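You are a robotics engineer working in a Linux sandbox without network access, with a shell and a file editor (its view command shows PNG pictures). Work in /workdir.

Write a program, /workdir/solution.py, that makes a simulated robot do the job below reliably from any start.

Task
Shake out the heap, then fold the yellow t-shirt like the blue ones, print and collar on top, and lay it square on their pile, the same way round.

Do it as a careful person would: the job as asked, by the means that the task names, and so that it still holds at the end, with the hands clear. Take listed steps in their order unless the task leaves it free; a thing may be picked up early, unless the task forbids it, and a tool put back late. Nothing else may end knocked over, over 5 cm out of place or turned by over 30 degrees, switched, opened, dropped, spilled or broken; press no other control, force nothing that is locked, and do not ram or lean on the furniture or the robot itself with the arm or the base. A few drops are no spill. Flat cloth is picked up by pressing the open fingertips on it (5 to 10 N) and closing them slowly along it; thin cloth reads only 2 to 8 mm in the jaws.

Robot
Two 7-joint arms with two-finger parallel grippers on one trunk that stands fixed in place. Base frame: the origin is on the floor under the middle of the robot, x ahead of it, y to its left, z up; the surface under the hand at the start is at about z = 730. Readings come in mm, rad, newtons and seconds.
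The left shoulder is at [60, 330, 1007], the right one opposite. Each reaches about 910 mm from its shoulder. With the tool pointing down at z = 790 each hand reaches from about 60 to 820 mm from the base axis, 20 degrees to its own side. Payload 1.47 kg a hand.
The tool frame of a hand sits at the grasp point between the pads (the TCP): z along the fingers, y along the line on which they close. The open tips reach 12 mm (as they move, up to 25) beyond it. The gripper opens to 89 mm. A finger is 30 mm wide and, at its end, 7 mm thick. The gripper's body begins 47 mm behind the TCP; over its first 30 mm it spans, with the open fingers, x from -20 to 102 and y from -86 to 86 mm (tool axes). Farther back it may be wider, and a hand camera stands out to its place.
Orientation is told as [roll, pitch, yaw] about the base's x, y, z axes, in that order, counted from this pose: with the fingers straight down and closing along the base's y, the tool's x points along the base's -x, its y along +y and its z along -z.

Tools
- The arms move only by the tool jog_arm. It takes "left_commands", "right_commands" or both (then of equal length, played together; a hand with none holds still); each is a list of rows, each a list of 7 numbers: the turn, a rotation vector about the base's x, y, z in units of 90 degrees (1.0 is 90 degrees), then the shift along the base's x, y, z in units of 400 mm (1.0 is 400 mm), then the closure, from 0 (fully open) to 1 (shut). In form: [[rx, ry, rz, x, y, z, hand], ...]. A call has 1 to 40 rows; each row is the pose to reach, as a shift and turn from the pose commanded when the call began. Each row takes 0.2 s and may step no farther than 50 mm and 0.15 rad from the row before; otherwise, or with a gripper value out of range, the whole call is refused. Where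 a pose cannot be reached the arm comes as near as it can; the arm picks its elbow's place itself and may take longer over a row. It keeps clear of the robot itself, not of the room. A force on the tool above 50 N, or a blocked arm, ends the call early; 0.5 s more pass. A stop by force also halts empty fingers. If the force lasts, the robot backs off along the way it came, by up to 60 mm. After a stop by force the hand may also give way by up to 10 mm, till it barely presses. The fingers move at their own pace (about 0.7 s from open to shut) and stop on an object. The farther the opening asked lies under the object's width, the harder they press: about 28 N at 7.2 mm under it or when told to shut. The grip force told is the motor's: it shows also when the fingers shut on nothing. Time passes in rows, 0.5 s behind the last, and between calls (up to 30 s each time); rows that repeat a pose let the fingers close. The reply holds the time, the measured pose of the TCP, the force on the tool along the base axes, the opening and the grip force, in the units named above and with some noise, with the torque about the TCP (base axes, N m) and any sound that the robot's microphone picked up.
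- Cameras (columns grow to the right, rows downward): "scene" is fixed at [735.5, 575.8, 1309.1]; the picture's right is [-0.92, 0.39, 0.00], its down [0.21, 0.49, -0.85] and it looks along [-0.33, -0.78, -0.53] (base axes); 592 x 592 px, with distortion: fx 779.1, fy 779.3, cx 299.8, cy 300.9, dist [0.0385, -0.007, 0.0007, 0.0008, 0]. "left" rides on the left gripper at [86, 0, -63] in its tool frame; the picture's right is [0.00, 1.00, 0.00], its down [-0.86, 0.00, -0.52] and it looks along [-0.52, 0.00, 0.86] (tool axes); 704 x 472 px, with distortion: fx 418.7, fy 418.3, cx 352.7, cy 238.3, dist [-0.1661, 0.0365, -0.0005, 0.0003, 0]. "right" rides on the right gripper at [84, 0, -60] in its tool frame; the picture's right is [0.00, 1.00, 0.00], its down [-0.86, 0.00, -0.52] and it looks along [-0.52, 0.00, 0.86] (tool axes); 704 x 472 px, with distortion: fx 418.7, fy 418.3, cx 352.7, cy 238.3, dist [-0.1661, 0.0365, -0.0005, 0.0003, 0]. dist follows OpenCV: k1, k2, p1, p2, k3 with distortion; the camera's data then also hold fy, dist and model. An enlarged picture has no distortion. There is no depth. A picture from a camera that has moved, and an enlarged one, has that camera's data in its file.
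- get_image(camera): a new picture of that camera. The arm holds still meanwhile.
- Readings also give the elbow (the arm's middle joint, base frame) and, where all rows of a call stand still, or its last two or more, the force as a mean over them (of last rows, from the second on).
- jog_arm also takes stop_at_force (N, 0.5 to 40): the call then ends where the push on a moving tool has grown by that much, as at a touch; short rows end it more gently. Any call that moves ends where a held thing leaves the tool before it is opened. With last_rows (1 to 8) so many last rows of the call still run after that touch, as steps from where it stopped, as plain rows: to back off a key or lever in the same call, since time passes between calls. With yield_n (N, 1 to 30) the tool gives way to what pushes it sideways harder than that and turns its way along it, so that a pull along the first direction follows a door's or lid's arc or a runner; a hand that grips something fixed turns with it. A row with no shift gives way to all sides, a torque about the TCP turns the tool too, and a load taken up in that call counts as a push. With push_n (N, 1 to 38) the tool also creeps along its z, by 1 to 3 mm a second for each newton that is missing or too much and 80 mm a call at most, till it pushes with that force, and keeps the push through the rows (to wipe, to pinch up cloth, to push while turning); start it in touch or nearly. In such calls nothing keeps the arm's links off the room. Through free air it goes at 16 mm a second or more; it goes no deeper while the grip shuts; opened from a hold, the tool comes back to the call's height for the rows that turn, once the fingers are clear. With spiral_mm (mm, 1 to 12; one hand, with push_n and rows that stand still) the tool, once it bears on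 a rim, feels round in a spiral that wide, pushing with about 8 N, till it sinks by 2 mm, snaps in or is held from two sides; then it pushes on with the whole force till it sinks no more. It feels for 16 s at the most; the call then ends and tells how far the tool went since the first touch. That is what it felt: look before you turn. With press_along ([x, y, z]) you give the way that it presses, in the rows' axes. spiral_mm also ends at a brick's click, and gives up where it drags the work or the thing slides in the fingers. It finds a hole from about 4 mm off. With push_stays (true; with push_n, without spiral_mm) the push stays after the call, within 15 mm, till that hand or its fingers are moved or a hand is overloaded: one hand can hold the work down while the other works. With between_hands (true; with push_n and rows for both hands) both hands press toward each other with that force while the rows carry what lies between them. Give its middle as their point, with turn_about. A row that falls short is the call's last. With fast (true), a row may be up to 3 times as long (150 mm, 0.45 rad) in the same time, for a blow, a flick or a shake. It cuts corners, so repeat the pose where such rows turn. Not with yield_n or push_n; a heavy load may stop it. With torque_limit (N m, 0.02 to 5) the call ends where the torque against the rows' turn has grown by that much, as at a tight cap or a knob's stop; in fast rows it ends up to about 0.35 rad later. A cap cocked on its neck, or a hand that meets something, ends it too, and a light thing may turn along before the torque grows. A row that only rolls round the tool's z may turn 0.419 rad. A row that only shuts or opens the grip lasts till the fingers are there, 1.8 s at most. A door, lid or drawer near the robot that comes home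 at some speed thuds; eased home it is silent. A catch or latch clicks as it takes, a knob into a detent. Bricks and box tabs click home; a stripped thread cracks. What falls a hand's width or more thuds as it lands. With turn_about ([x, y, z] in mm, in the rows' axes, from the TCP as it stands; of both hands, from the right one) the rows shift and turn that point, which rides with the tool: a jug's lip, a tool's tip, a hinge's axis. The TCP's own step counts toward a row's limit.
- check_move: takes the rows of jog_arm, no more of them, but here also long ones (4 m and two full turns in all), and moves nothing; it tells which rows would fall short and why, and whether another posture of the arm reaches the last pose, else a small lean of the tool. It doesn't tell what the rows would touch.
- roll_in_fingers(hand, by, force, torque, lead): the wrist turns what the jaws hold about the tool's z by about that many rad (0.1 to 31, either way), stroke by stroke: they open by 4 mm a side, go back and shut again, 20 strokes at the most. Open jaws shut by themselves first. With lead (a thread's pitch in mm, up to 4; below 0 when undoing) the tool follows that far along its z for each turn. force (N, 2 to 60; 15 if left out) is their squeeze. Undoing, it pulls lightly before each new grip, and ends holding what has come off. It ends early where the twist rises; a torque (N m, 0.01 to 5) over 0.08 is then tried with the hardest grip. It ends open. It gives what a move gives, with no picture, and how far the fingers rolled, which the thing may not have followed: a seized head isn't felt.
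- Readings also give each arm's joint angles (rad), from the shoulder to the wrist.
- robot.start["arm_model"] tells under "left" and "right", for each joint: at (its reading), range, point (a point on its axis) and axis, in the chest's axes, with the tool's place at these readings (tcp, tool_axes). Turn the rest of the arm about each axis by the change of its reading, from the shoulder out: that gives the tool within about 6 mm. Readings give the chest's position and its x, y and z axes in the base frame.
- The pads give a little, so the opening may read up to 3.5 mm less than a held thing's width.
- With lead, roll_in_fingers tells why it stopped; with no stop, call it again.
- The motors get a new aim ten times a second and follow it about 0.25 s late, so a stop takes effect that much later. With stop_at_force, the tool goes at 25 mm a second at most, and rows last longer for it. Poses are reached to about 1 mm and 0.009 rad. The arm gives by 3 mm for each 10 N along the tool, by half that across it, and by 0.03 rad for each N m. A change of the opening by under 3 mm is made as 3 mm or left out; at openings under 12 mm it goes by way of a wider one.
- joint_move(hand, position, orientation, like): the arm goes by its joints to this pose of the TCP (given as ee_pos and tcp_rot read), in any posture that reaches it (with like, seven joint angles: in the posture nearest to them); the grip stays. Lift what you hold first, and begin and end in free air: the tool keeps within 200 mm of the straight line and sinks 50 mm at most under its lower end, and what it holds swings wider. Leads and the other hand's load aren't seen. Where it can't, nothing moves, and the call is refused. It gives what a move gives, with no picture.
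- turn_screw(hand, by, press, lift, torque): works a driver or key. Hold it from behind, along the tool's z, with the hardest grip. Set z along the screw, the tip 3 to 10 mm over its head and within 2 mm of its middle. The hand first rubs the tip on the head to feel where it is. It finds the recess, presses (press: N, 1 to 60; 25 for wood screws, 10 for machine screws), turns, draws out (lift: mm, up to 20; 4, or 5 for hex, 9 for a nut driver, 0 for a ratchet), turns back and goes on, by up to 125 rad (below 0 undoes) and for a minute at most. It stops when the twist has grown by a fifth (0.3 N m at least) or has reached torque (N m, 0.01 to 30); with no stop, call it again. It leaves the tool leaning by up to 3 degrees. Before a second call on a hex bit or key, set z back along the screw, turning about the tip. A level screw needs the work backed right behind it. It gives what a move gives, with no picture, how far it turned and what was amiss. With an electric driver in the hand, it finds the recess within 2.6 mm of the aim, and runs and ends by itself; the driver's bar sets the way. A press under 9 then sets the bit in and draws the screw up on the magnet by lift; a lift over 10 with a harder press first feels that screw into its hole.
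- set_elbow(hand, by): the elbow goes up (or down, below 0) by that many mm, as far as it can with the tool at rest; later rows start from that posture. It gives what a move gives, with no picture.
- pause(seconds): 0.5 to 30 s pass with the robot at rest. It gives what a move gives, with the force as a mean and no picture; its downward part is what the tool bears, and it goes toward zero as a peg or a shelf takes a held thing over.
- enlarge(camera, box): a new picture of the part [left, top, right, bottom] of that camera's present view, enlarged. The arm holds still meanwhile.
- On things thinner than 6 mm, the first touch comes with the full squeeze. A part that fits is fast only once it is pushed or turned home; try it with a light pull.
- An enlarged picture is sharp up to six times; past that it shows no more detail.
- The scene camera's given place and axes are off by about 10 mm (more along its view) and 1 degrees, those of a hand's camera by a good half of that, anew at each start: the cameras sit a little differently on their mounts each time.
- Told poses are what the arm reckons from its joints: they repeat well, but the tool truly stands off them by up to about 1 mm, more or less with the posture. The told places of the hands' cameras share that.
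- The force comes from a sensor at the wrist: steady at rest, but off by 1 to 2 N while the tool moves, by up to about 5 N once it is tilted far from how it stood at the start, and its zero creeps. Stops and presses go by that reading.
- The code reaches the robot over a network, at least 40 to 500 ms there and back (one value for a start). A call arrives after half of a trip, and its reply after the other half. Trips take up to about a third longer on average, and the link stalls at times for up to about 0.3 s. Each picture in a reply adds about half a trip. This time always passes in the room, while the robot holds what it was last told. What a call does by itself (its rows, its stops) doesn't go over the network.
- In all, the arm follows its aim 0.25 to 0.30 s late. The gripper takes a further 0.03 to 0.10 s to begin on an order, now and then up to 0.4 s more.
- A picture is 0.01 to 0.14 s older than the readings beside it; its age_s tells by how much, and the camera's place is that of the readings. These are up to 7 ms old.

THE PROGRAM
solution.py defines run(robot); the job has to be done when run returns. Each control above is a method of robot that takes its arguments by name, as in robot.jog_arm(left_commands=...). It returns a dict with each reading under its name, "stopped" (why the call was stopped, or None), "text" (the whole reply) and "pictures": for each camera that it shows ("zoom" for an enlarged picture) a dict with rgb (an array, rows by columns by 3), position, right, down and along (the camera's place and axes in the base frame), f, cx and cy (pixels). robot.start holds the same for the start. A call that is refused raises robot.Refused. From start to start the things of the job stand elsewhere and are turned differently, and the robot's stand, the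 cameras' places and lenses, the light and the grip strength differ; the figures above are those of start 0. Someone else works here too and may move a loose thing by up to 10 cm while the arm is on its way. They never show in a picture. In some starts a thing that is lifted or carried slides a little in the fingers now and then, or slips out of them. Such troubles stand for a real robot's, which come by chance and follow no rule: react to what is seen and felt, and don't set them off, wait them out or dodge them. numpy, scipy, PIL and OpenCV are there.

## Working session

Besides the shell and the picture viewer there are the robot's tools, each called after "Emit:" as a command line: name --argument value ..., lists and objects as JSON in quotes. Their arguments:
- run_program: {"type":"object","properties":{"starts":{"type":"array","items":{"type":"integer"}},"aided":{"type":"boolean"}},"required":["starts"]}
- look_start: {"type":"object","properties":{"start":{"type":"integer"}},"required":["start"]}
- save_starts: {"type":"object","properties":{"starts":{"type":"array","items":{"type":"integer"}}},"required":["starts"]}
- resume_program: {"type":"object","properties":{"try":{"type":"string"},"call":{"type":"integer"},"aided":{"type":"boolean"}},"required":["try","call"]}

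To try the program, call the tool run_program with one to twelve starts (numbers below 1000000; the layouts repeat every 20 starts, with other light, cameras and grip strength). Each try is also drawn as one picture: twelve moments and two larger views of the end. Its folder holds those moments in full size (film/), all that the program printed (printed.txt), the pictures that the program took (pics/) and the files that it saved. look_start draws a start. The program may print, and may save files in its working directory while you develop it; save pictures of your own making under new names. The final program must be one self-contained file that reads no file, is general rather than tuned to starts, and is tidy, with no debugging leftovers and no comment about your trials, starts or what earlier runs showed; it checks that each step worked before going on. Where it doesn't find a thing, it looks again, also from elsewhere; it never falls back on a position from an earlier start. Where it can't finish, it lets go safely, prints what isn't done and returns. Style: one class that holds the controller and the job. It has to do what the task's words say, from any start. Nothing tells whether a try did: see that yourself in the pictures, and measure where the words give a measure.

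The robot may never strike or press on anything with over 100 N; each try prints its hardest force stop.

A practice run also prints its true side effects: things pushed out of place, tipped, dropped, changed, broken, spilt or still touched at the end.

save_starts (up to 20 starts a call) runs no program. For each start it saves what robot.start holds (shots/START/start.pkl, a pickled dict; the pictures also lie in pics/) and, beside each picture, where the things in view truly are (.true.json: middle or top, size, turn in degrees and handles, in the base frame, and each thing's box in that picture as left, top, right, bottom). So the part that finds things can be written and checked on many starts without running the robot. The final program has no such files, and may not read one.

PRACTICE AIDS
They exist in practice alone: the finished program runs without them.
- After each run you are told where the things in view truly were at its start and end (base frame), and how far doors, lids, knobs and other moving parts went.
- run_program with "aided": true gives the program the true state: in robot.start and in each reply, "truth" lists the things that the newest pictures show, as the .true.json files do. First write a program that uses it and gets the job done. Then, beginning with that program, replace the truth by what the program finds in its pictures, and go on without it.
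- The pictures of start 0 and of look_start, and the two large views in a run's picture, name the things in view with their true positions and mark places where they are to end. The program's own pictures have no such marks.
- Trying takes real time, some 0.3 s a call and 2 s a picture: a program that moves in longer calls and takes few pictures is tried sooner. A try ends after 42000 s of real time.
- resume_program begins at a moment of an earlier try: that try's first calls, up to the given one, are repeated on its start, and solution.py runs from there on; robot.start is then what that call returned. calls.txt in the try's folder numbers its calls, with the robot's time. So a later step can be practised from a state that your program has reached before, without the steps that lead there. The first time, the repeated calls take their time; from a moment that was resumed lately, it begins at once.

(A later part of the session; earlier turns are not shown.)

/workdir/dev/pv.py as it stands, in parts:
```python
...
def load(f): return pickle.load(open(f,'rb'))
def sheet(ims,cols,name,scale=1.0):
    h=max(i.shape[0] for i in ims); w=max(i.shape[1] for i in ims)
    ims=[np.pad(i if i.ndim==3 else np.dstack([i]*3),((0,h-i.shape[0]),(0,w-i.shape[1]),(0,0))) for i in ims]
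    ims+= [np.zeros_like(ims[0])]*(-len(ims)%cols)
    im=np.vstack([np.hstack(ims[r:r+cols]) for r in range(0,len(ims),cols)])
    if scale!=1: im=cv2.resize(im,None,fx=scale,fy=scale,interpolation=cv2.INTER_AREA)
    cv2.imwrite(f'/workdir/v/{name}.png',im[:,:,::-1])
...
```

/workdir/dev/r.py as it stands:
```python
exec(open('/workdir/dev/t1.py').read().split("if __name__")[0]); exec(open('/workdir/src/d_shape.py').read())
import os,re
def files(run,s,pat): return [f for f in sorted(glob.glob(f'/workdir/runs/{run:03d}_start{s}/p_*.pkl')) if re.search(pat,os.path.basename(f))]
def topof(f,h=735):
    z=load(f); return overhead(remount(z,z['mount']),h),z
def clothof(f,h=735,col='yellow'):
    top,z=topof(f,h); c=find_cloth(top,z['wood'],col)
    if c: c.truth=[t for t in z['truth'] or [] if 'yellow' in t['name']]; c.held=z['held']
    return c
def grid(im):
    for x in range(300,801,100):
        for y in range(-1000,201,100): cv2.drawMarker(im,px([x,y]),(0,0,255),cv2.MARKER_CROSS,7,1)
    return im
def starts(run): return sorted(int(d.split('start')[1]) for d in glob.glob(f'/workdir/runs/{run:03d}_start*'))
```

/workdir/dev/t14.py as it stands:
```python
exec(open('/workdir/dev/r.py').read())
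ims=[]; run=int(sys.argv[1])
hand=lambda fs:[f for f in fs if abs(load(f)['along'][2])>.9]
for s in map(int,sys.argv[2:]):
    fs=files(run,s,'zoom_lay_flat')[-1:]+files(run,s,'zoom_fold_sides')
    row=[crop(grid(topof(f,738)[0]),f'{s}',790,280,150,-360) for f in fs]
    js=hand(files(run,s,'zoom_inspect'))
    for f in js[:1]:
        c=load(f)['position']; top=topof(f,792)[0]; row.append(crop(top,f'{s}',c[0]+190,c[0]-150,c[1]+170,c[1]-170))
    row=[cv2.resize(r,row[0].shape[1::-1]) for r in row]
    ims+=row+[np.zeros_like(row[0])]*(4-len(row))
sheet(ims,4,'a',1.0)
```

View /workdir/v/a.png

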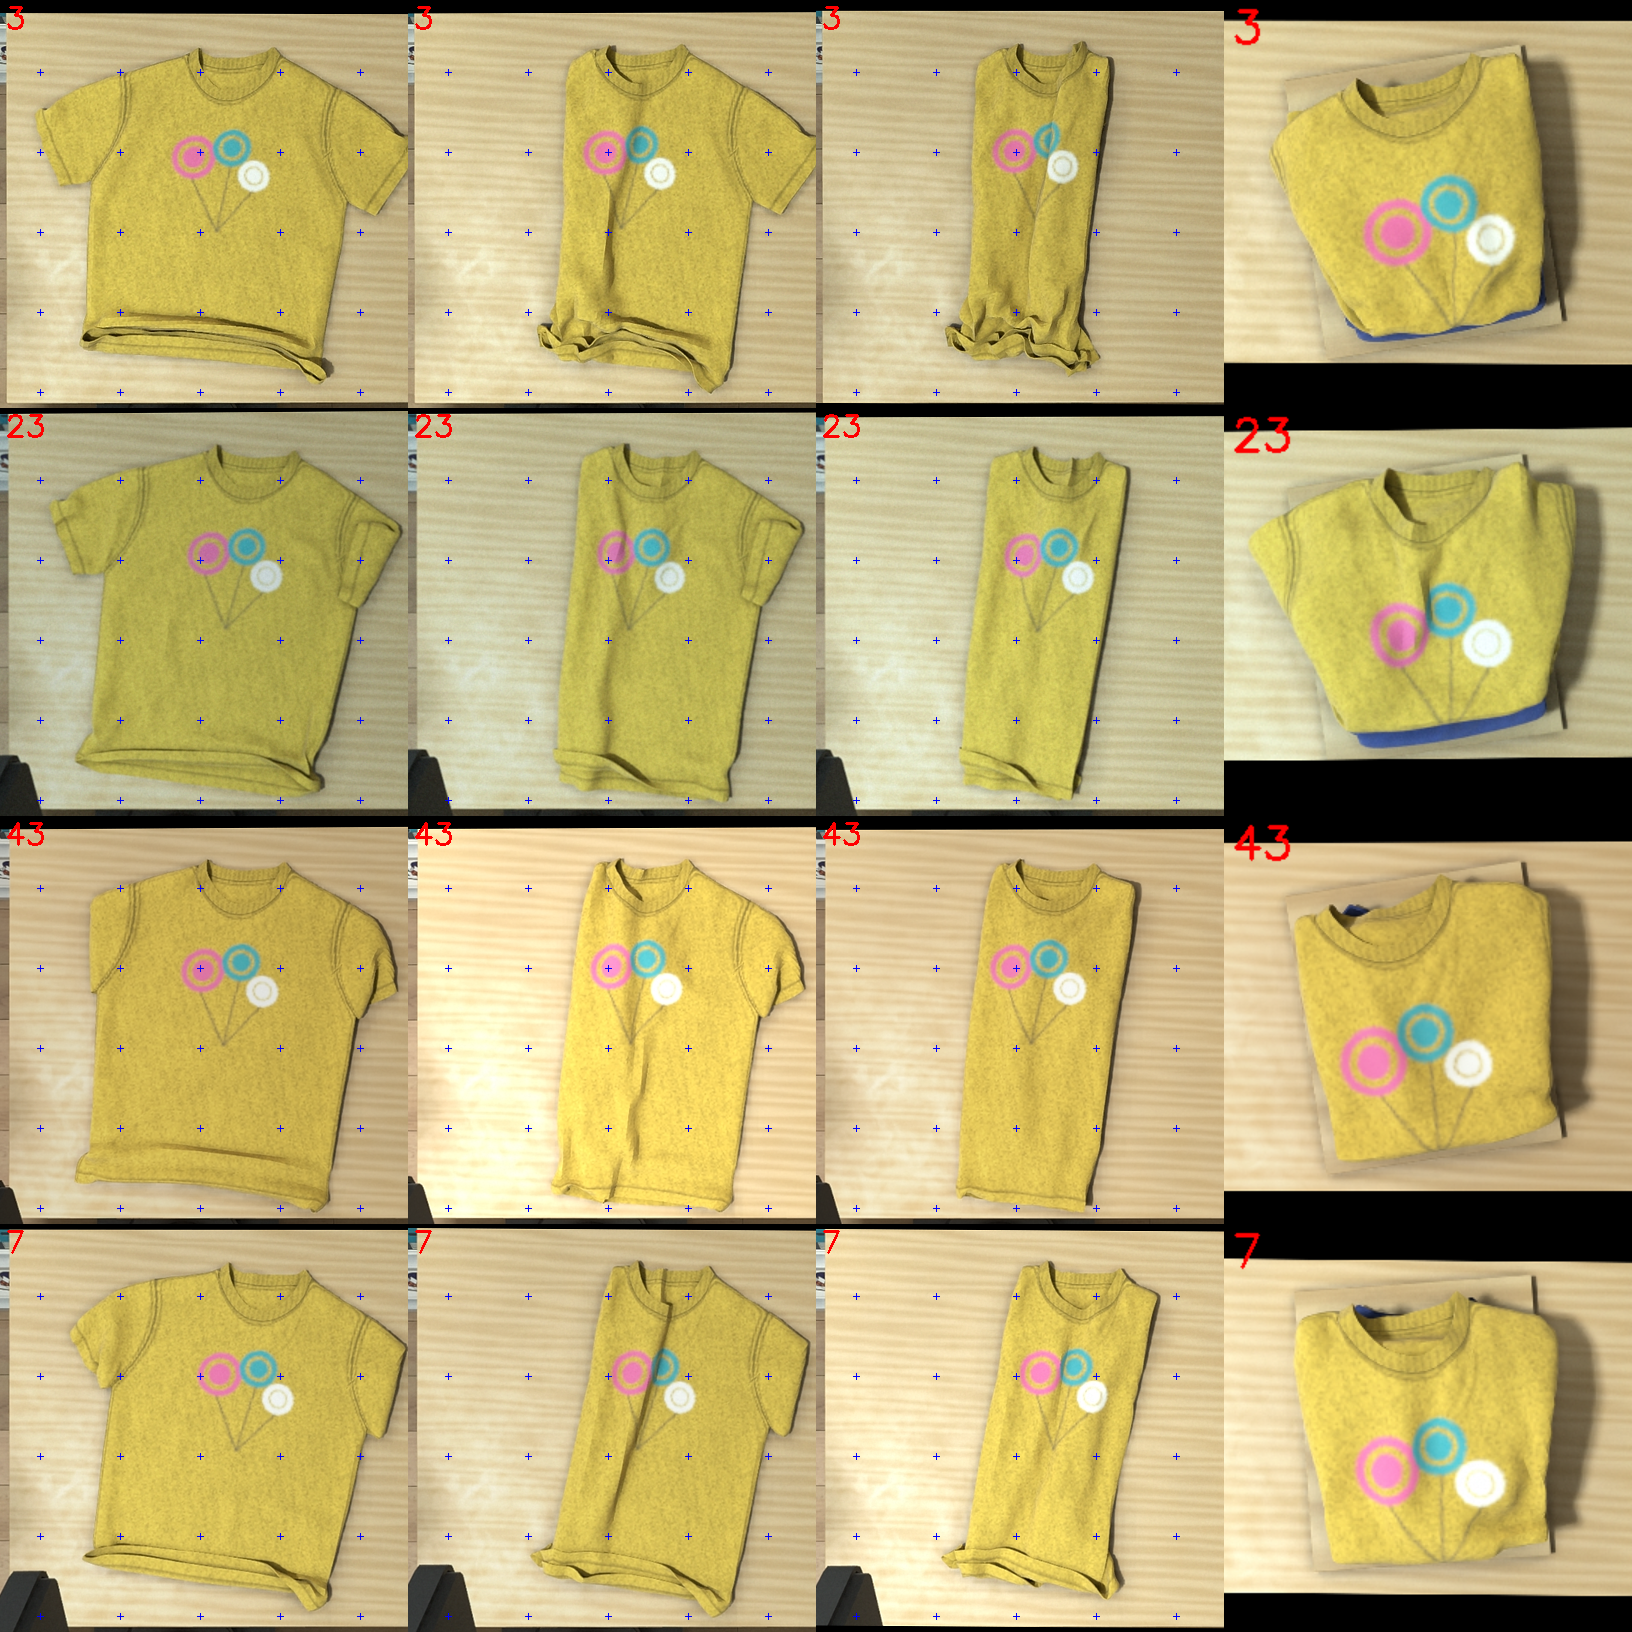

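```bash
cd /workdir/dev; python3 t14.py 14 5 9 29 49; cp ../v/a.png ../v/b.png; python3 t14.py 14 1 8 27
```

```text
(no output)
```

View /workdir/v/b.png

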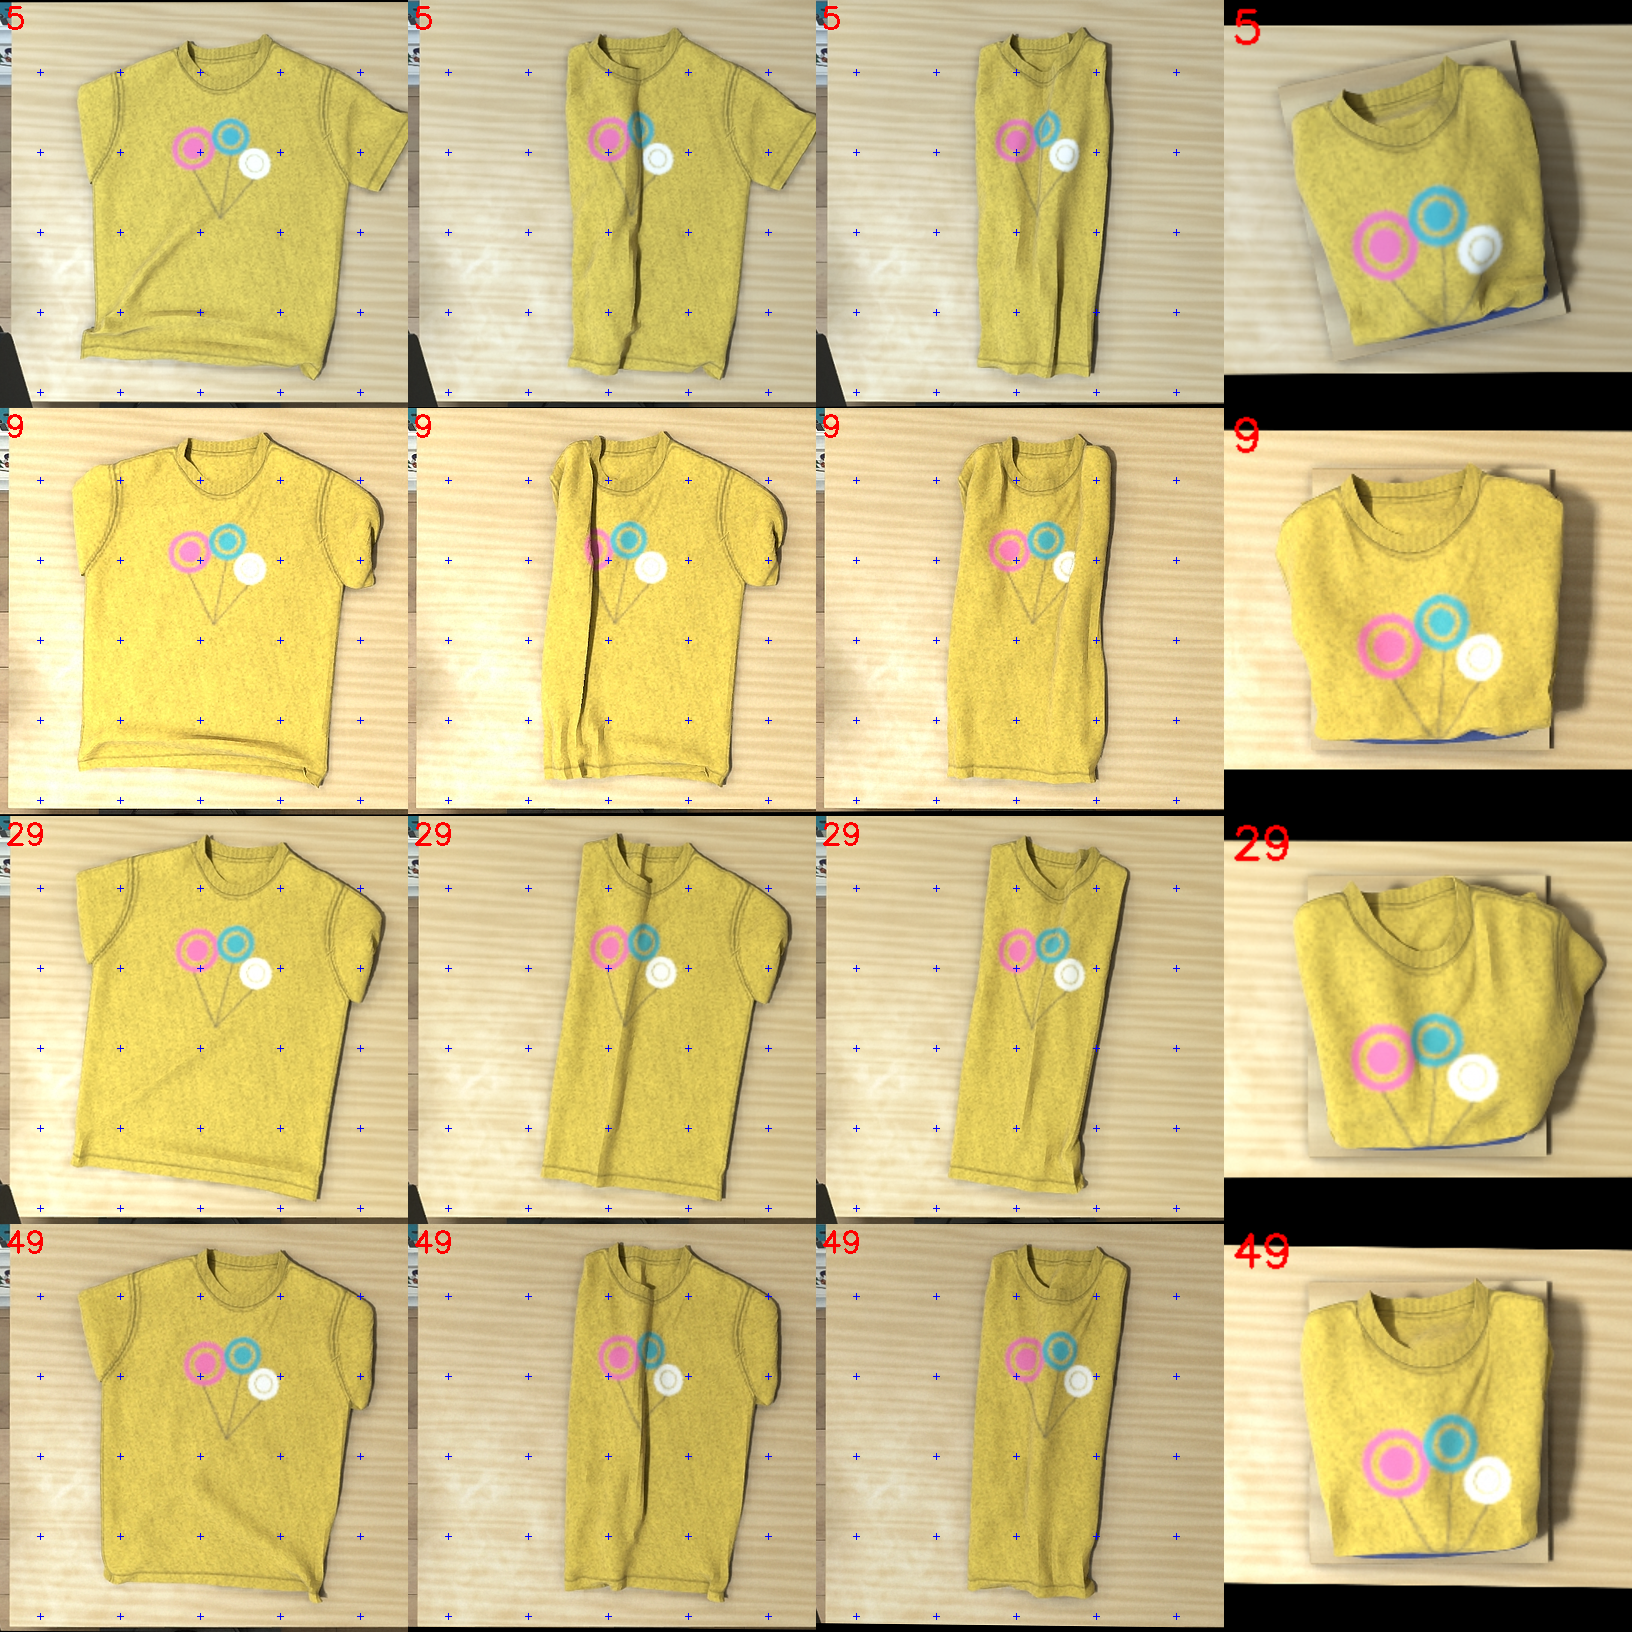

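View /workdir/v/a.png

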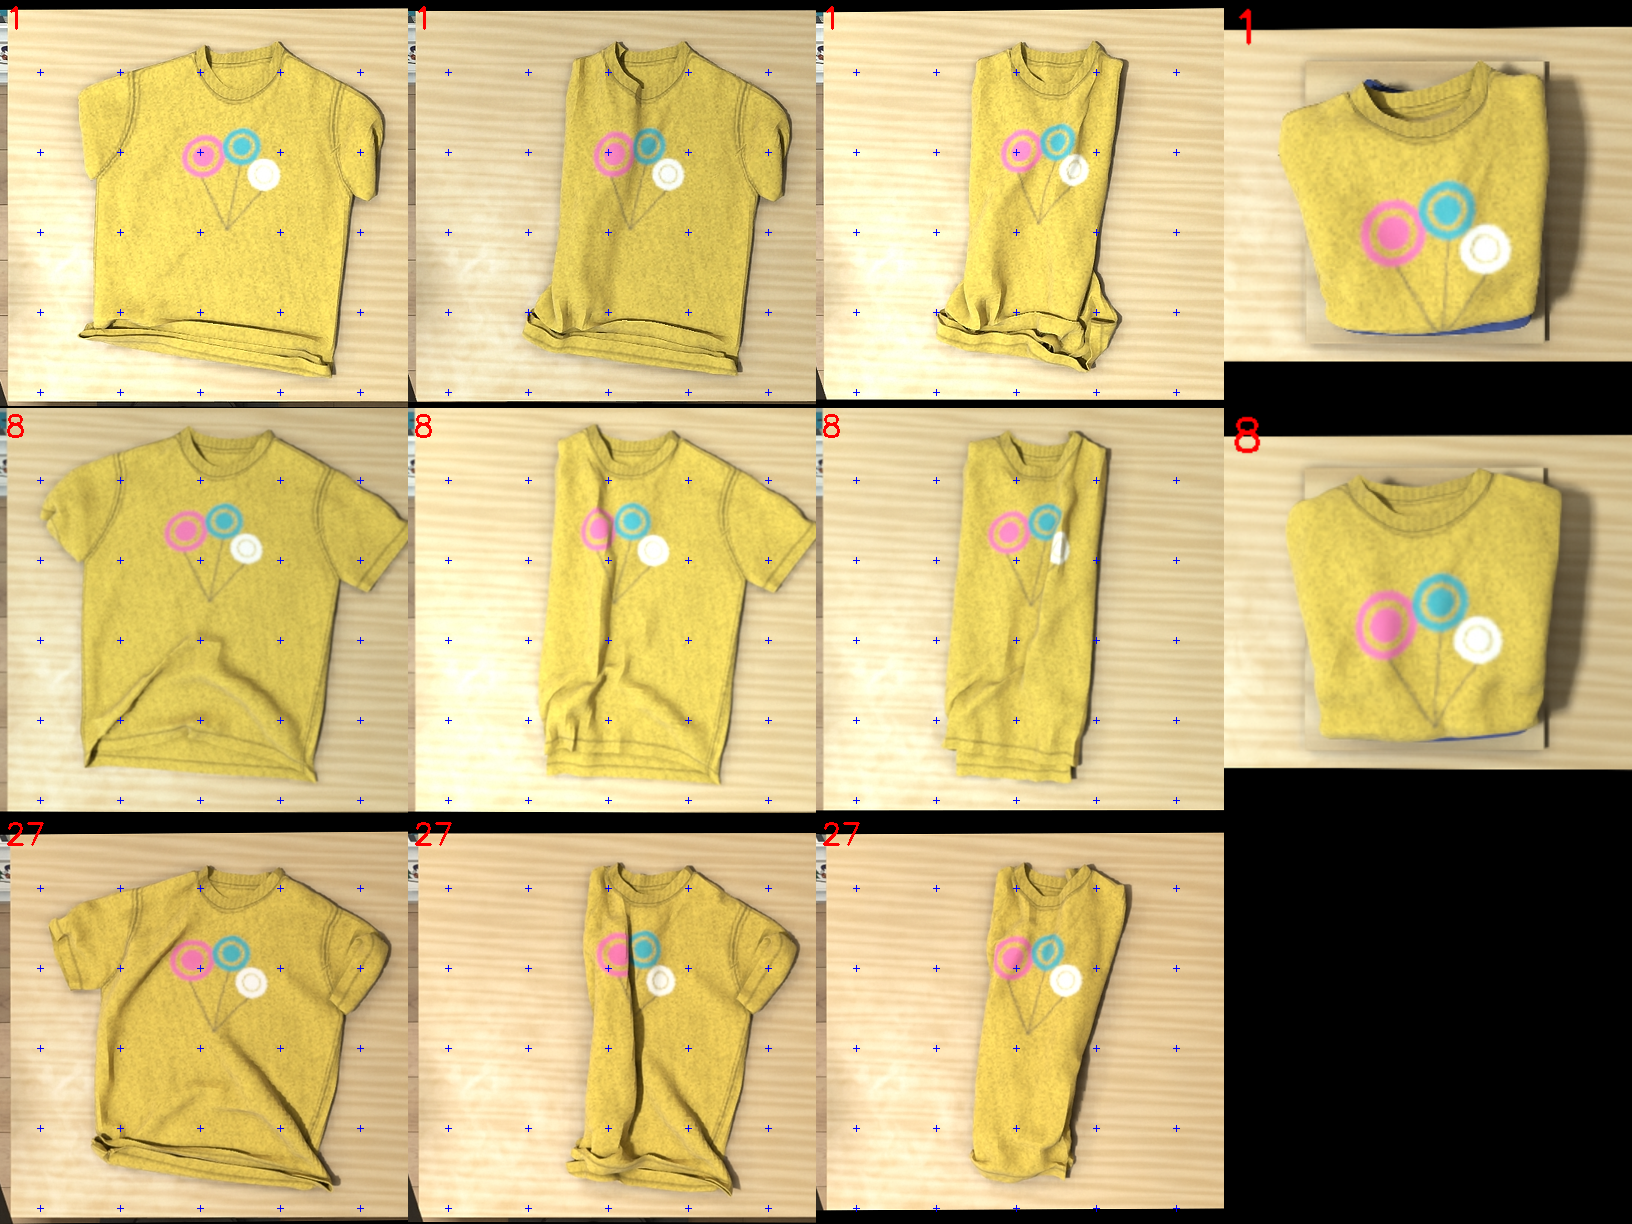

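```bash
cd /workdir/dev; cat > t15.py <<'E'
exec(open('/workdir/dev/r.py').read())
run=int(sys.argv[1]); ims=[]
for s in map(int,sys.argv[2:]):
    fs=[f for f in files(run,s,'zoom_(lay_on_pile|inspect)') if abs(load(f)['along'][2])<.9]
    row=[cv2.putText(cv2.resize(np.ascontiguousarray(load(f)['rgb']),(400,400),interpolation=cv2.INTER_AREA),f'{s} '+os.path.basename(f)[11:-4],(4,18),0,.6,(255,0,0),2) for f in fs][:4]
    ims+=row+[np.zeros((400,400,3),np.uint8)]*(4-len(row))
sheet(ims,4,'a',1)
E
python3 - <<'E'
exec(open('/workdir/dev/r.py').read())
for s in starts(14):
    fs=files(14,s,'right_inspect')
    if fs:
        z=load(fs[0]); 
        for t in z['truth']:
            if 'yellow' in t['name'] or s==3: print(s,{k:v for k,v in t.items() if k not in('box',)})
E
python3 t15.py 14 23 29 49 8
```

```text
1 {'name': 'yellow t-shirt', 'centre': [448.0, -356.0, 799.0], 'corners': [[351.0, -283.0, 784.0], [362.0, -447.0, 800.0], [556.0, -449.0, 801.0], [523.0, -240.0, 795.0]], 'top_z': 823.0, 'own_corners': [[491.0, -236.0, 796.0], [534.0, -433.0, 787.0], [498.0, -353.0, 799.0], [488.0, -328.0, 799.0]], 'lies_open': 0.28, 'neck': [547.0, -355.0, 784.0]}
3 {'name': 'yellow t-shirt', 'centre': [453.0, -345.0, 798.0], 'corners': [[343.0, -297.0, 790.0], [364.0, -441.0, 794.0], [570.0, -422.0, 809.0], [527.0, -231.0, 773.0]], 'top_z': 825.0, 'own_corners': [[530.0, -239.0, 765.0], [522.0, -411.0, 785.0], [512.0, -353.0, 789.0], [525.0, -290.0, 785.0]], 'lies_open': 0.28, 'neck': [552.0, -343.0, 784.0]}
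3 {'name': 'folded blue t-shirt', 'centre': [449.0, -354.0, 772.0], 'size': [189.0, 229.0, 21.0], 'yaw': -80.0, 'tilt': 0, 'foot_top_z': [761.0, 782.0]}
5 {'name': 'yellow t-shirt', 'centre': [444.0, -367.0, 801.0], 'corners': [[328.0, -310.0, 792.0], [367.0, -469.0, 788.0], [560.0, -427.0, 800.0], [517.0, -257.0, 791.0]], 'top_z': 830.0, 'own_corners': [[500.0, -289.0, 783.0], [531.0, -426.0, 784.0], [494.0, -402.0, 788.0], [483.0, -339.0, 799.0]], 'lies_open': 0.27, 'neck': [547.0, -342.0, 784.0]}
7 {'name': 'yellow t-shirt', 'centre': [442.0, -395.0, 800.0], 'corners': [[338.0, -317.0, 799.0], [354.0, -495.0, 793.0], [542.0, -489.0, 793.0], [530.0, -289.0, 808.0]], 'top_z': 826.0, 'own_corners': [[520.0, -297.0, 788.0], [520.0, -459.0, 785.0], [500.0, -404.0, 792.0], [492.0, -377.0, 797.0]], 'lies_open': 0.29, 'neck': [544.0, -371.0, 784.0]}
8 {'name': 'yellow t-shirt', 'centre': [447.0, -332.0, 797.0], 'corners': [[344.0, -247.0, 797.0], [354.0, -427.0, 790.0], [546.0, -444.0, 793.0], [535.0, -222.0, 790.0]], 'top_z': 818.0, 'own_corners': [[537.0, -254.0, 791.0], [536.0, -426.0, 785.0], [505.0, -317.0, 798.0], [490.0, -319.0, 799.0]], 'lies_open': 0.3, 'neck': [552.0, -328.0, 784.0]}
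9 {'name': 'yellow t-shirt', 'centre': [449.0, -337.0, 794.0], 'corners': [[349.0, -245.0, 798.0], [354.0, -440.0, 799.0], [547.0, -448.0, 791.0], [541.0, -231.0, 786.0]], 'top_z': 816.0, 'own_corners': [[549.0, -266.0, 786.0], [533.0, -415.0, 785.0], [510.0, -351.0, 792.0], [501.0, -301.0, 798.0]], 'lies_open': 0.32, 'neck': [559.0, -325.0, 784.0]}
23 {'name': 'yellow t-shirt', 'centre': [466.0, -368.0, 791.0], 'corners': [[352.0, -301.0, 789.0], [374.0, -465.0, 798.0], [556.0, -494.0, 782.0], [510.0, -212.0, 764.0]], 'top_z': 821.0, 'own_corners': [[516.0, -265.0, 742.0], [514.0, -461.0, 766.0], [523.0, -404.0, 791.0], [541.0, -266.0, 769.0]], 'lies_open': 0.33, 'neck': [566.0, -383.0, 784.0]}
29 {'name': 'yellow t-shirt', 'centre': [454.0, -356.0, 790.0], 'corners': [[344.0, -275.0, 800.0], [362.0, -439.0, 790.0], [503.0, -508.0, 733.0], [532.0, -239.0, 810.0]], 'top_z': 824.0, 'own_corners': [[549.0, -297.0, 783.0], [536.0, -436.0, 777.0], [514.0, -473.0, 731.0], [507.0, -323.0, 800.0]], 'lies_open': 0.32, 'neck': [558.0, -324.0, 789.0]}
43 {'name': 'yellow t-shirt', 'centre': [445.0, -390.0, 797.0], 'corners': [[334.0, -312.0, 802.0], [366.0, -491.0, 798.0], [552.0, -484.0, 793.0], [531.0, -277.0, 799.0]], 'top_z': 821.0, 'own_corners': [[526.0, -356.0, 793.0], [547.0, -439.0, 791.0], [520.0, -388.0, 795.0], [492.0, -410.0, 793.0]], 'lies_open': 0.29, 'neck': [542.0, -351.0, 785.0]}
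49 {'name': 'yellow t-shirt', 'centre': [446.0, -353.0, 798.0], 'corners': [[341.0, -274.0, 797.0], [359.0, -442.0, 794.0], [549.0, -446.0, 799.0], [538.0, -256.0, 811.0]], 'top_z': 827.0, 'own_corners': [[533.0, -314.0, 790.0], [542.0, -434.0, 783.0], [483.0, -351.0, 803.0], [483.0, -326.0, 805.0]], 'lies_open': 0.28, 'neck': [557.0, -345.0, 784.0]}
```

View /workdir/v/a.png

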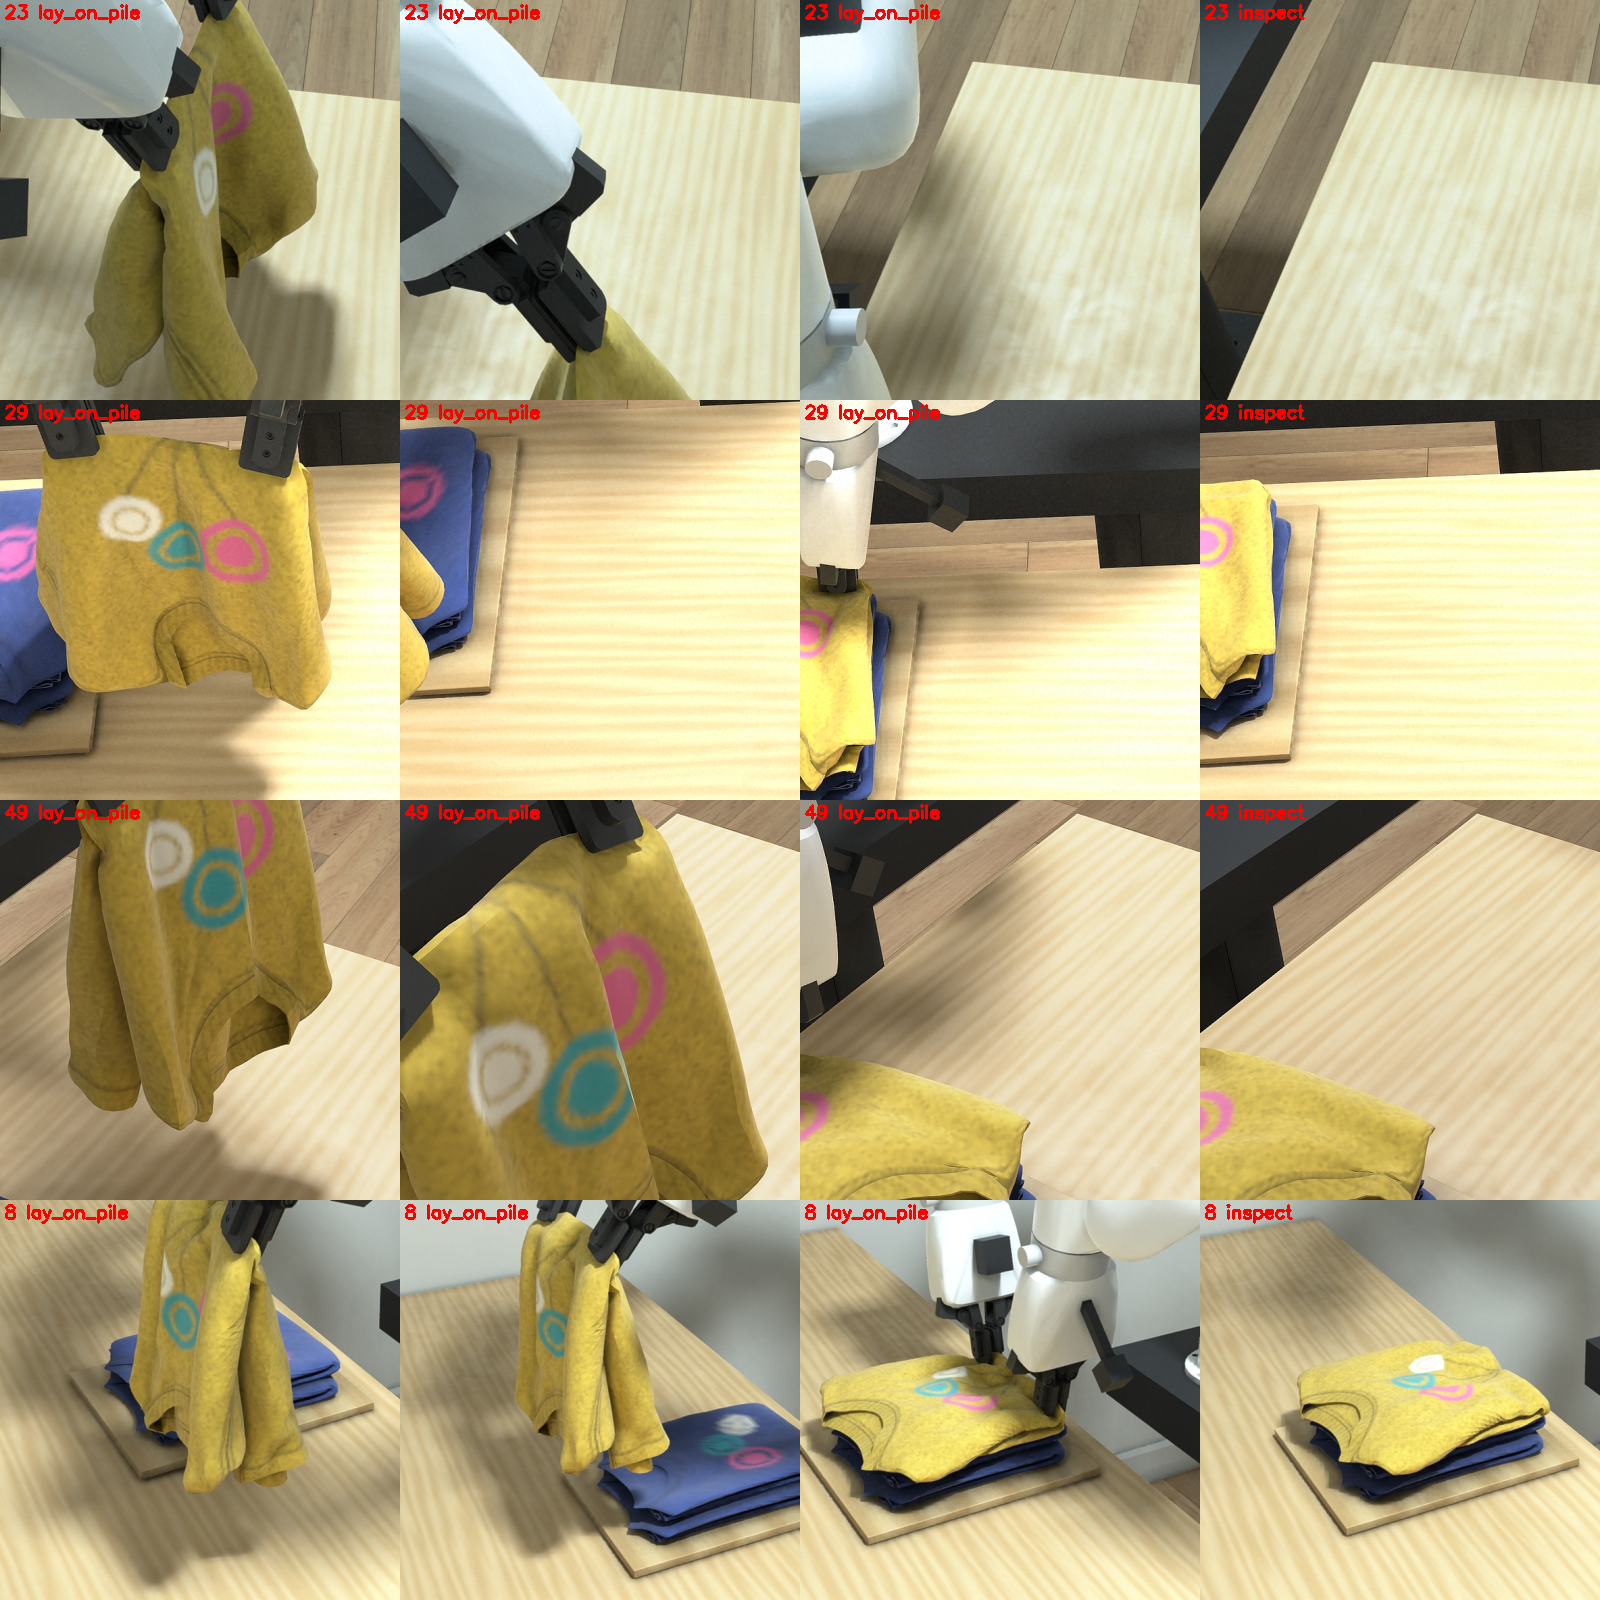

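```bash
cd /workdir/dev; cat cloth.py c3.py c4.py c5.py; ls /tmp/*.pkl /tmp/*.np* 2>/dev/null
```

```text
"""Rough home-made cloth model (no self-collision) for trying out hand paths."""
import numpy as np, cv2, copy
from scipy.spatial import cKDTree
exec(open('/workdir/src/a_head.py').read()); exec(open('/workdir/src/b_arm.py').read())
G=9810.
class Cloth:
    def __init__(s,frame=(298,-100,0),up=False,h=10.5,ell=9.,mu=.5,air=1.,seed=0,damp=1.):
        I,J=np.meshgrid(np.arange(0,43),np.arange(-24,25),indexing='ij'); uv=np.stack([437-I*h,J*h],-1)
        ok=np.array([cv2.pointPolygonTest(SHIRT.astype(np.float32),tuple(map(float,p)),True)>-4 for p in uv.reshape(-1,2)]).reshape(I.shape)
        idx=np.full((47,53),-1); idx[2:-2,2:-2][ok]=np.arange(ok.sum()); s.uv=uv[ok]; s.n=len(s.uv)
        at=lambda a,b: idx[2+a:45+a,2+b:51+b][ok]
        def grp(*o): g=np.stack([at(*k) for k in o],1); return g[(g>=0).all(1)]
        E=[grp((0,0),d) for d in ((1,0),(0,1),(1,1),(1,-1))]; s.e=np.concatenate(E); s.L=distance(s.uv[s.e[:,0]],s.uv[s.e[:,1]])
        s.k=np.concatenate([np.full(len(e),k) for e,k in zip(E,(1,1,.03,.03))])*(11000/h)**2
        T=[grp((-a,-b),(0,0),(a,b)) for a,b in ((1,0),(0,1),(1,1),(1,-1))]; s.t=np.concatenate(T)
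        s.kb=np.concatenate([np.full(len(t),k) for t,k in zip(T,(.67,.67,.33,.33))])*G*ell**3/h**2
        s.q=grp((0,0),(1,0),(1,1),(0,1)); s.mu,s.air,s.damp=mu,air,damp; s.flip=-1 if up else 1
        r=np.random.default_rng(seed); s.x=np.c_[to_table(np.array(frame,float),s.uv*[1,s.flip]),730+r.random(s.n)*.5]; s.v=np.zeros_like(s.x)
        s.selfc=True; s.held={}; s.hand={}; s.dt=5e-4; s.frames=[]; s.time=0
    def acc(s,i,f): return np.stack([np.bincount(i,f[:,k],s.n) for k in range(3)],1)
    def slow(s):
        x,t=s.x,s.t; a=x[t[:,1]]-x[t[:,0]]; b=x[t[:,2]]-x[t[:,1]]; la=np.sqrt((a*a).sum(1))[:,None]+1e-6; lb=np.sqrt((b*b).sum(1))[:,None]+1e-6; a/=la; b/=lb
        c=np.clip((a*b).sum(1),-.9,1)[:,None]; th=np.arccos(c); g=s.kb[:,None]*np.where(th>1e-4,th/np.sqrt(1-c*c+1e-12),1)*(1+.25*th**2)
        fa=g*(b-c*a)/np.maximum(la,6); fb=g*(a-c*b)/np.maximum(lb,6)
        f=s.acc(t.T.ravel(),np.concatenate([-fa,fa-fb,fb]))
        lap=s.v[t[:,0]]-2*s.v[t[:,1]]+s.v[t[:,2]]; f+=s.damp*4*s.acc(t.T.ravel(),np.concatenate([-lap,2*lap,-lap]))
        q=s.q; n=np.cross(x[q[:,2]]-x[q[:,0]],x[q[:,3]]-x[q[:,1]]); n=s.acc(q.T.ravel(),np.tile(n,(4,1))); n/=np.linalg.norm(n,axis=1)[:,None]+1e-9
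        s.tick=getattr(s,'tick',-1)+1
        if s.tick%4==0:
            P=cKDTree(x).query_pairs(13,output_type='ndarray'); P=P[distance(s.uv[P[:,0]],s.uv[P[:,1]])>24]
            free=np.ones(s.n,bool)
            for ids,_ in s.held.values(): free[ids]=False
            s.P=P[free[P].any(1)]
        if len(s.P) and s.selfc:
            i,j=s.P.T; d=x[j]-x[i]; l=np.linalg.norm(d,axis=1)[:,None]+1e-6; m=n[i]+n[j]*np.sign((n[i]*n[j]).sum(1))[:,None]; m/=np.linalg.norm(m,axis=1)[:,None]+1e-9
            g=(d*m).sum(1)[:,None]; m*=np.sign(g); g=np.abs(g); side=np.sqrt(np.maximum(l*l-g*g,0)); w=np.clip(1-side/11,0,1)
            dv=s.v[j]-s.v[i]; dn=(dv*m).sum(1)[:,None]; N=w*np.where(g<6,np.maximum(2.0e4*(6-g)-50*dn,0),0); dt_=dv-dn*m
            F=N*m-np.minimum(.7*N/(np.linalg.norm(dt_,axis=1)[:,None]+1e-6),120*w)*dt_; f+=s.acc(np.r_[i,j],np.r_[-F,F])
        vn=(s.v*n).sum(1)[:,None]; f-=s.air*G/1500**2*vn*np.abs(vn)*n+.6*s.v; f[:,2]-=G; return f
    def step(s,n,targets=None):
        i,j=s.e.T; ij=np.r_[i,j]
        for k in range(n):
            if k%4==0: f0=s.slow()
            d=s.x[j]-s.x[i]; l=np.sqrt((d*d).sum(1))+1e-9; st=l-s.L
            f=d*((s.k*np.where(st<0,.15,1)*st+s.k*1e-4*((s.v[j]-s.v[i])*d).sum(1)/l)/l)[:,None]
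            s.v+=s.dt*(f0+s.acc(ij,np.concatenate([f,-f])))
            p=s.x+s.dt*s.v; dz=730-p[:,2]; dx=p[:,0]-287
            extra=[]
            if getattr(s,'box',None):
                x0,x1,y0,y1,zt=s.box; ins=(p[:,0]>x0)&(p[:,0]<x1)&(p[:,1]>y0)&(p[:,1]<y1)&(p[:,2]<zt)
                if ins.any():
                    D=np.stack([zt-p[:,2],x1-p[:,0],p[:,0]-x0,y1-p[:,1],p[:,1]-y0]); w=D.argmin(0)
                    extra=[(ins&(w==a),ax,sg*D[a]) for a,(ax,sg) in enumerate(((2,1),(0,1),(0,-1),(1,1),(1,-1)))]
            for hit,ax,pen in (*extra,((dz>0)&(dx>0)&(dz<=dx)&(dz<25)&(p[:,1]<135),2,dz),((dz>0)&(dx>0)&(dz>dx)&(dz<30)&(p[:,1]<135),0,-dx),((p[:,0]<130),0,130-p[:,0])):
                if hit.any():
                    v=s.v[hit]; dv=np.clip(pen[hit]/s.dt,-900,900); o=[a for a in range(3) if a!=ax]; sp=np.sqrt((v[:,o]**2).sum(1))+1e-9
                    v[:,o]*=np.maximum(1-s.mu*np.abs(dv)/sp,0)[:,None]; v[:,ax]+=dv; s.v[hit]=v
            for ids,goal in (targets or []): s.v[ids]=(goal-s.x[ids])/((n-k)*s.dt)
            s.x+=s.dt*s.v
        s.time+=n*s.dt
    def wait(s,t):
        for _ in range(int(t/.05)): s.step(100,[(ids,s.x[ids].copy()) for ids,_ in s.held.values()])
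    def pinch(s,poses,opening=32):
        T=[]
        for hand,p in poses.items():
            loc=to_local(np.r_[p[:2],p[3]],s.x[:,:2]); ids=np.flatnonzero((np.abs(loc[:,0]+7*(np.hypot(*p[4:6])>8))<(15 if np.hypot(*p[4:6])<15 else 10))&(np.abs(loc[:,1])<opening/2+5)&(s.x[:,2]<770))
            y=loc[ids,1]; mid=(y.min()+y.max())/2; goal=np.c_[to_table(np.r_[p[:2],p[3]],np.c_[loc[ids,0],np.sign(y-mid)*1.5]),731+np.abs(y-mid).max()-np.abs(y-mid)]
            s.held[hand]=(ids,turn_of(p).inv().apply(goal-p[:3])); s.hand[hand]=np.array(p[:6]); T.append((ids,goal))
        s.step(500,T); s.wait(.1)
    def go(s,paths,step=45,settle=.5,film=0):
        cnt=len(next(iter(paths.values()))); steps=np.broadcast_to(step,cnt); rows={h:[s.hand[h]] for h in paths}
        for k in range(cnt):
            parts=max([1]+[max(distance(rows[h][-1][:3],paths[h][k][:3])/steps[k],np.radians(distance(rows[h][-1][3:6],paths[h][k][3:6]))/(.0027*max(steps[k],45))) for h in paths])
            for h in paths: rows[h]+=list(np.linspace(rows[h][-1],paths[h][k][:6],int(np.ceil(parts))+1)[1:])
        n=len(rows[h])-1; tt=np.arange(0,n*.2+settle,.025)
        tr={h:ndimage.gaussian_filter1d(np.stack([np.interp(tt-.15,np.arange(n+1)*.2,c) for c in np.array(rows[h]).T],1),2.8,axis=0,mode='nearest') for h in paths}
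        for i in range(len(tt)):
            for h in paths: s.hand[h]=tr[h][i]
            s.step(50,[(ids,s.hand[h][:3]+turn_of(s.hand[h]).apply(loc)) for h,(ids,loc) in s.held.items()])
            if film and i%film==0: s.frames.append(s.x.copy())
    def release(s,t=.8): s.held={}; s.wait(t)
    def near(s,u,v): return distance(s.uv,[u,v]).argmin()
    def draw(s,label='',box=(780,260,170,-380),x=None,k=.75):
        x=s.x if x is None else x; im=np.full((int((box[0]-box[1])*k),int((box[2]-box[3])*k),3),215,np.uint8); q=s.q
        n=np.cross(x[q[:,2]]-x[q[:,0]],x[q[:,3]]-x[q[:,1]]); n/=np.linalg.norm(n,axis=1)[:,None]+1e-9
        P=np.int32(np.c_[box[2]-x[:,1],box[0]-x[:,0]]*k*16); z=x[q,2].mean(1)
        for i in np.argsort(z+.02*np.abs(s.uv[q[:,0],1])+.003*s.uv[q[:,0],0]*getattr(s,'halved',0)):
            back=n[i,2]<0; sh=.45+.55*abs(n[i]@[.3,.5,.81]); c=np.array([225,190,60] if back else [235,140,60])*sh+np.array([0,0,4])*min(z[i]-730,45)
            cv2.fillConvexPoly(im,P[q[i]],tuple(map(float,c)),cv2.LINE_AA,4)
        cv2.putText(im,label,(3,14),0,.42,(0,0,200),1); return im
def sheet(ims,n):
    ims=ims+[np.zeros_like(ims[0])]*(-len(ims)%n); cv2.imwrite('/workdir/v/a.png',np.vstack([np.hstack(ims[i:i+n]) for i in range(0,len(ims),n)])[...,::-1])
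exec(open('/workdir/dev/cloth.py').read())
import time,sys,pickle
from multiprocessing import Pool
def under(c,fr,side,H,inw,back,us,taut,v=92,land=10,step=40):
    across=toward(fr[2]+90)*side
    P={h:pose_at(to_table(fr,[u,side*v]),730,0) for h,u in zip(('right','left'),us)}
    c.pinch(P); T={'right':-taut/2*toward(fr[2]),'left':taut/2*toward(fr[2])}
    c.go({h:[shifted(p,T[h]-inw*across,H)]*2+[shifted(p,T[h]-back*across,land)] for h,p in P.items()},step); c.release(.5)
def trial(a):
    ell,mu,H,inw,back,us,taut=a; fr=np.array([762,-100,180.]); c=Cloth(fr,up=True,ell=ell,mu=mu,damp=2); c.wait(.1)
    under(c,fr,1,H,inw,back,us,taut); under(c,fr,-1,H,inw,back,us,taut); x=c.x; im=c.draw(str(a[:5]),(790,300,20,-220),k=.7)
    i3=c.draw(str(a[5:]),(790,300,20,-220),x=x*[1,1,-1]+[0,0,1480],k=.7)
    print(a,[int(np.ptp(x[np.abs(c.uv[:,0]-u)<6,1])) for u in (40,80,130,220,320,380,430)],'mid',int((x[:,1].max()+x[:,1].min())/2+100),'z',int(x[:,2].max()-730))
    pickle.dump(c,open(f'/tmp/strip_{ell}_{H}_{us[0]}_{taut}.pkl','wb'))
    return np.hstack([im,i3])
if __name__=='__main__':
    ims=Pool(2).map(trial,eval(sys.argv[1])); sheet(ims,4)
exec(open('/workdir/dev/cloth.py').read())
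import time,sys,pickle
from multiprocessing import Pool
def side(c,x):
    im=np.full((230,230,3),235,np.uint8)
    for v,col in ((0,(200,0,0)),(75,(0,0,200))):
        i=np.flatnonzero(np.abs(c.uv[:,1]-v)<5.3); i=i[np.argsort(c.uv[i,0])]
        cv2.polylines(im,[np.int32(np.c_[(x[i,0]-320)*.7,225-(x[i,2]-730)*.7])],False,col,1)
    cv2.rectangle(im,(int(22*.7),int(225-52*.7)),(int(238*.7),225),(0,120,0),1); return im
def trial(a):
    f,u,span,path=a; c=pickle.load(open(f'/tmp/strip_{f}.pkl','rb')); c.frames=[]
    H={'left':90,'right':-90}; g=np.array([762-u,-100,0.]); P=abreast(H,g,730,span,0,12)
    for h in P: P[h][:2]+=7*toward(P[h][3])*0
    c.pinch(abreast(H,g,730,span),40)
    c.go(in_turn(abreast(H,g,730+130,span+6),abreast(H,g,782+245,span+6)),40)
    c.box=(342,558,-188,-12,782); o=lambda al,h,lean=0: abreast(H,np.array([450+al,-100,0.]),782+h,span+6,lean)
    c.go(in_turn(*[o(path[0][0],245,path[0][2])]*2),40); i0=side(c,c.x); i0b=c.draw('',(640,310,20,-220),k=.7)
    c.go(in_turn(*[o(*p) for p in path[1:]],o(*path[-1])),30,film=6); i1=side(c,c.frames[len(c.frames)//3]); c.release(.6); x=c.x; c.halved=-3
    print(a,'x',(np.percentile(x[:,0],[.5,99.5])-450).round(),'collar',round(x[c.near(0,48),0]-450),'hem',round(x[c.near(437,0),0]-450),'w',round(np.ptp(x[:,1])),'z',round(x[:,2].max()-782))
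    return np.hstack([i0,i1,side(c,x),c.draw(f,(640,310,20,-220),x=x-[0,0,52],k=.7)[:230]])
if __name__=='__main__':
    ims=Pool(2).map(trial,eval(sys.argv[1])); sheet(ims,2)
exec(open('/workdir/dev/cloth.py').read())
import time,sys,pickle
from multiprocessing import Pool
def trial(a):
    ell,out,yaw,span,endspan=a; c=Cloth((298,-100,0),ell=ell,mu=.5,damp=2); c.selfc=True
    P={h:pose_at(np.array([735,-100+s*158])-16*toward(45*s),730,out*s) for h,s in SIDE.items()}
    c.pinch(P); H0={h:out*s for h,s in SIDE.items()}; H={h:(out+yaw)*s for h,s in SIDE.items()}
    f=lambda x,z,lean,sp=span,H=H: abreast(H,np.array([x,-100,0.]),730+z,sp,lean)
    c.go(in_turn(f(570,280,0,290,H0),f(420,490,25),f(420,490,25)),100)
    c.go(in_turn(f(770,520,55),f(720,310,40),f(560,100,15),f(355,10,0,endspan),f(355,10,0,endspan)),[149,149,149,65,65]); c.release(.6)
    return c.draw(str(a),(820,290,170,-370),k=.7)
if __name__=='__main__':
    ims=Pool(2).map(trial,eval(sys.argv[1])); sheet(ims,5)
/tmp/strip_10_120_100_6.pkl
/tmp/strip_10_120_70_0.pkl
/tmp/strip_10_120_70_8.pkl
/tmp/strip_10_150_85_6.pkl
/tmp/strip_11_100_48_8.pkl
/tmp/strip_11_125_48_0.pkl
/tmp/strip_11_125_48_8.pkl
/tmp/strip_11_150_48_8.pkl
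/tmp/strip_6_100_48_8.pkl
/tmp/strip_6_125_48_0.pkl
/tmp/strip_6_125_48_8.pkl
/tmp/strip_6_150_48_8.pkl
/tmp/strip_7_120_100_6.pkl
/tmp/strip_7_120_70_0.pkl
/tmp/strip_7_120_70_8.pkl
/tmp/strip_7_150_85_6.pkl
/tmp/strip_8_100_48_8.pkl
/tmp/strip_8_125_48_0.pkl
/tmp/strip_8_125_48_8.pkl
/tmp/strip_8_150_48_8.pkl
```

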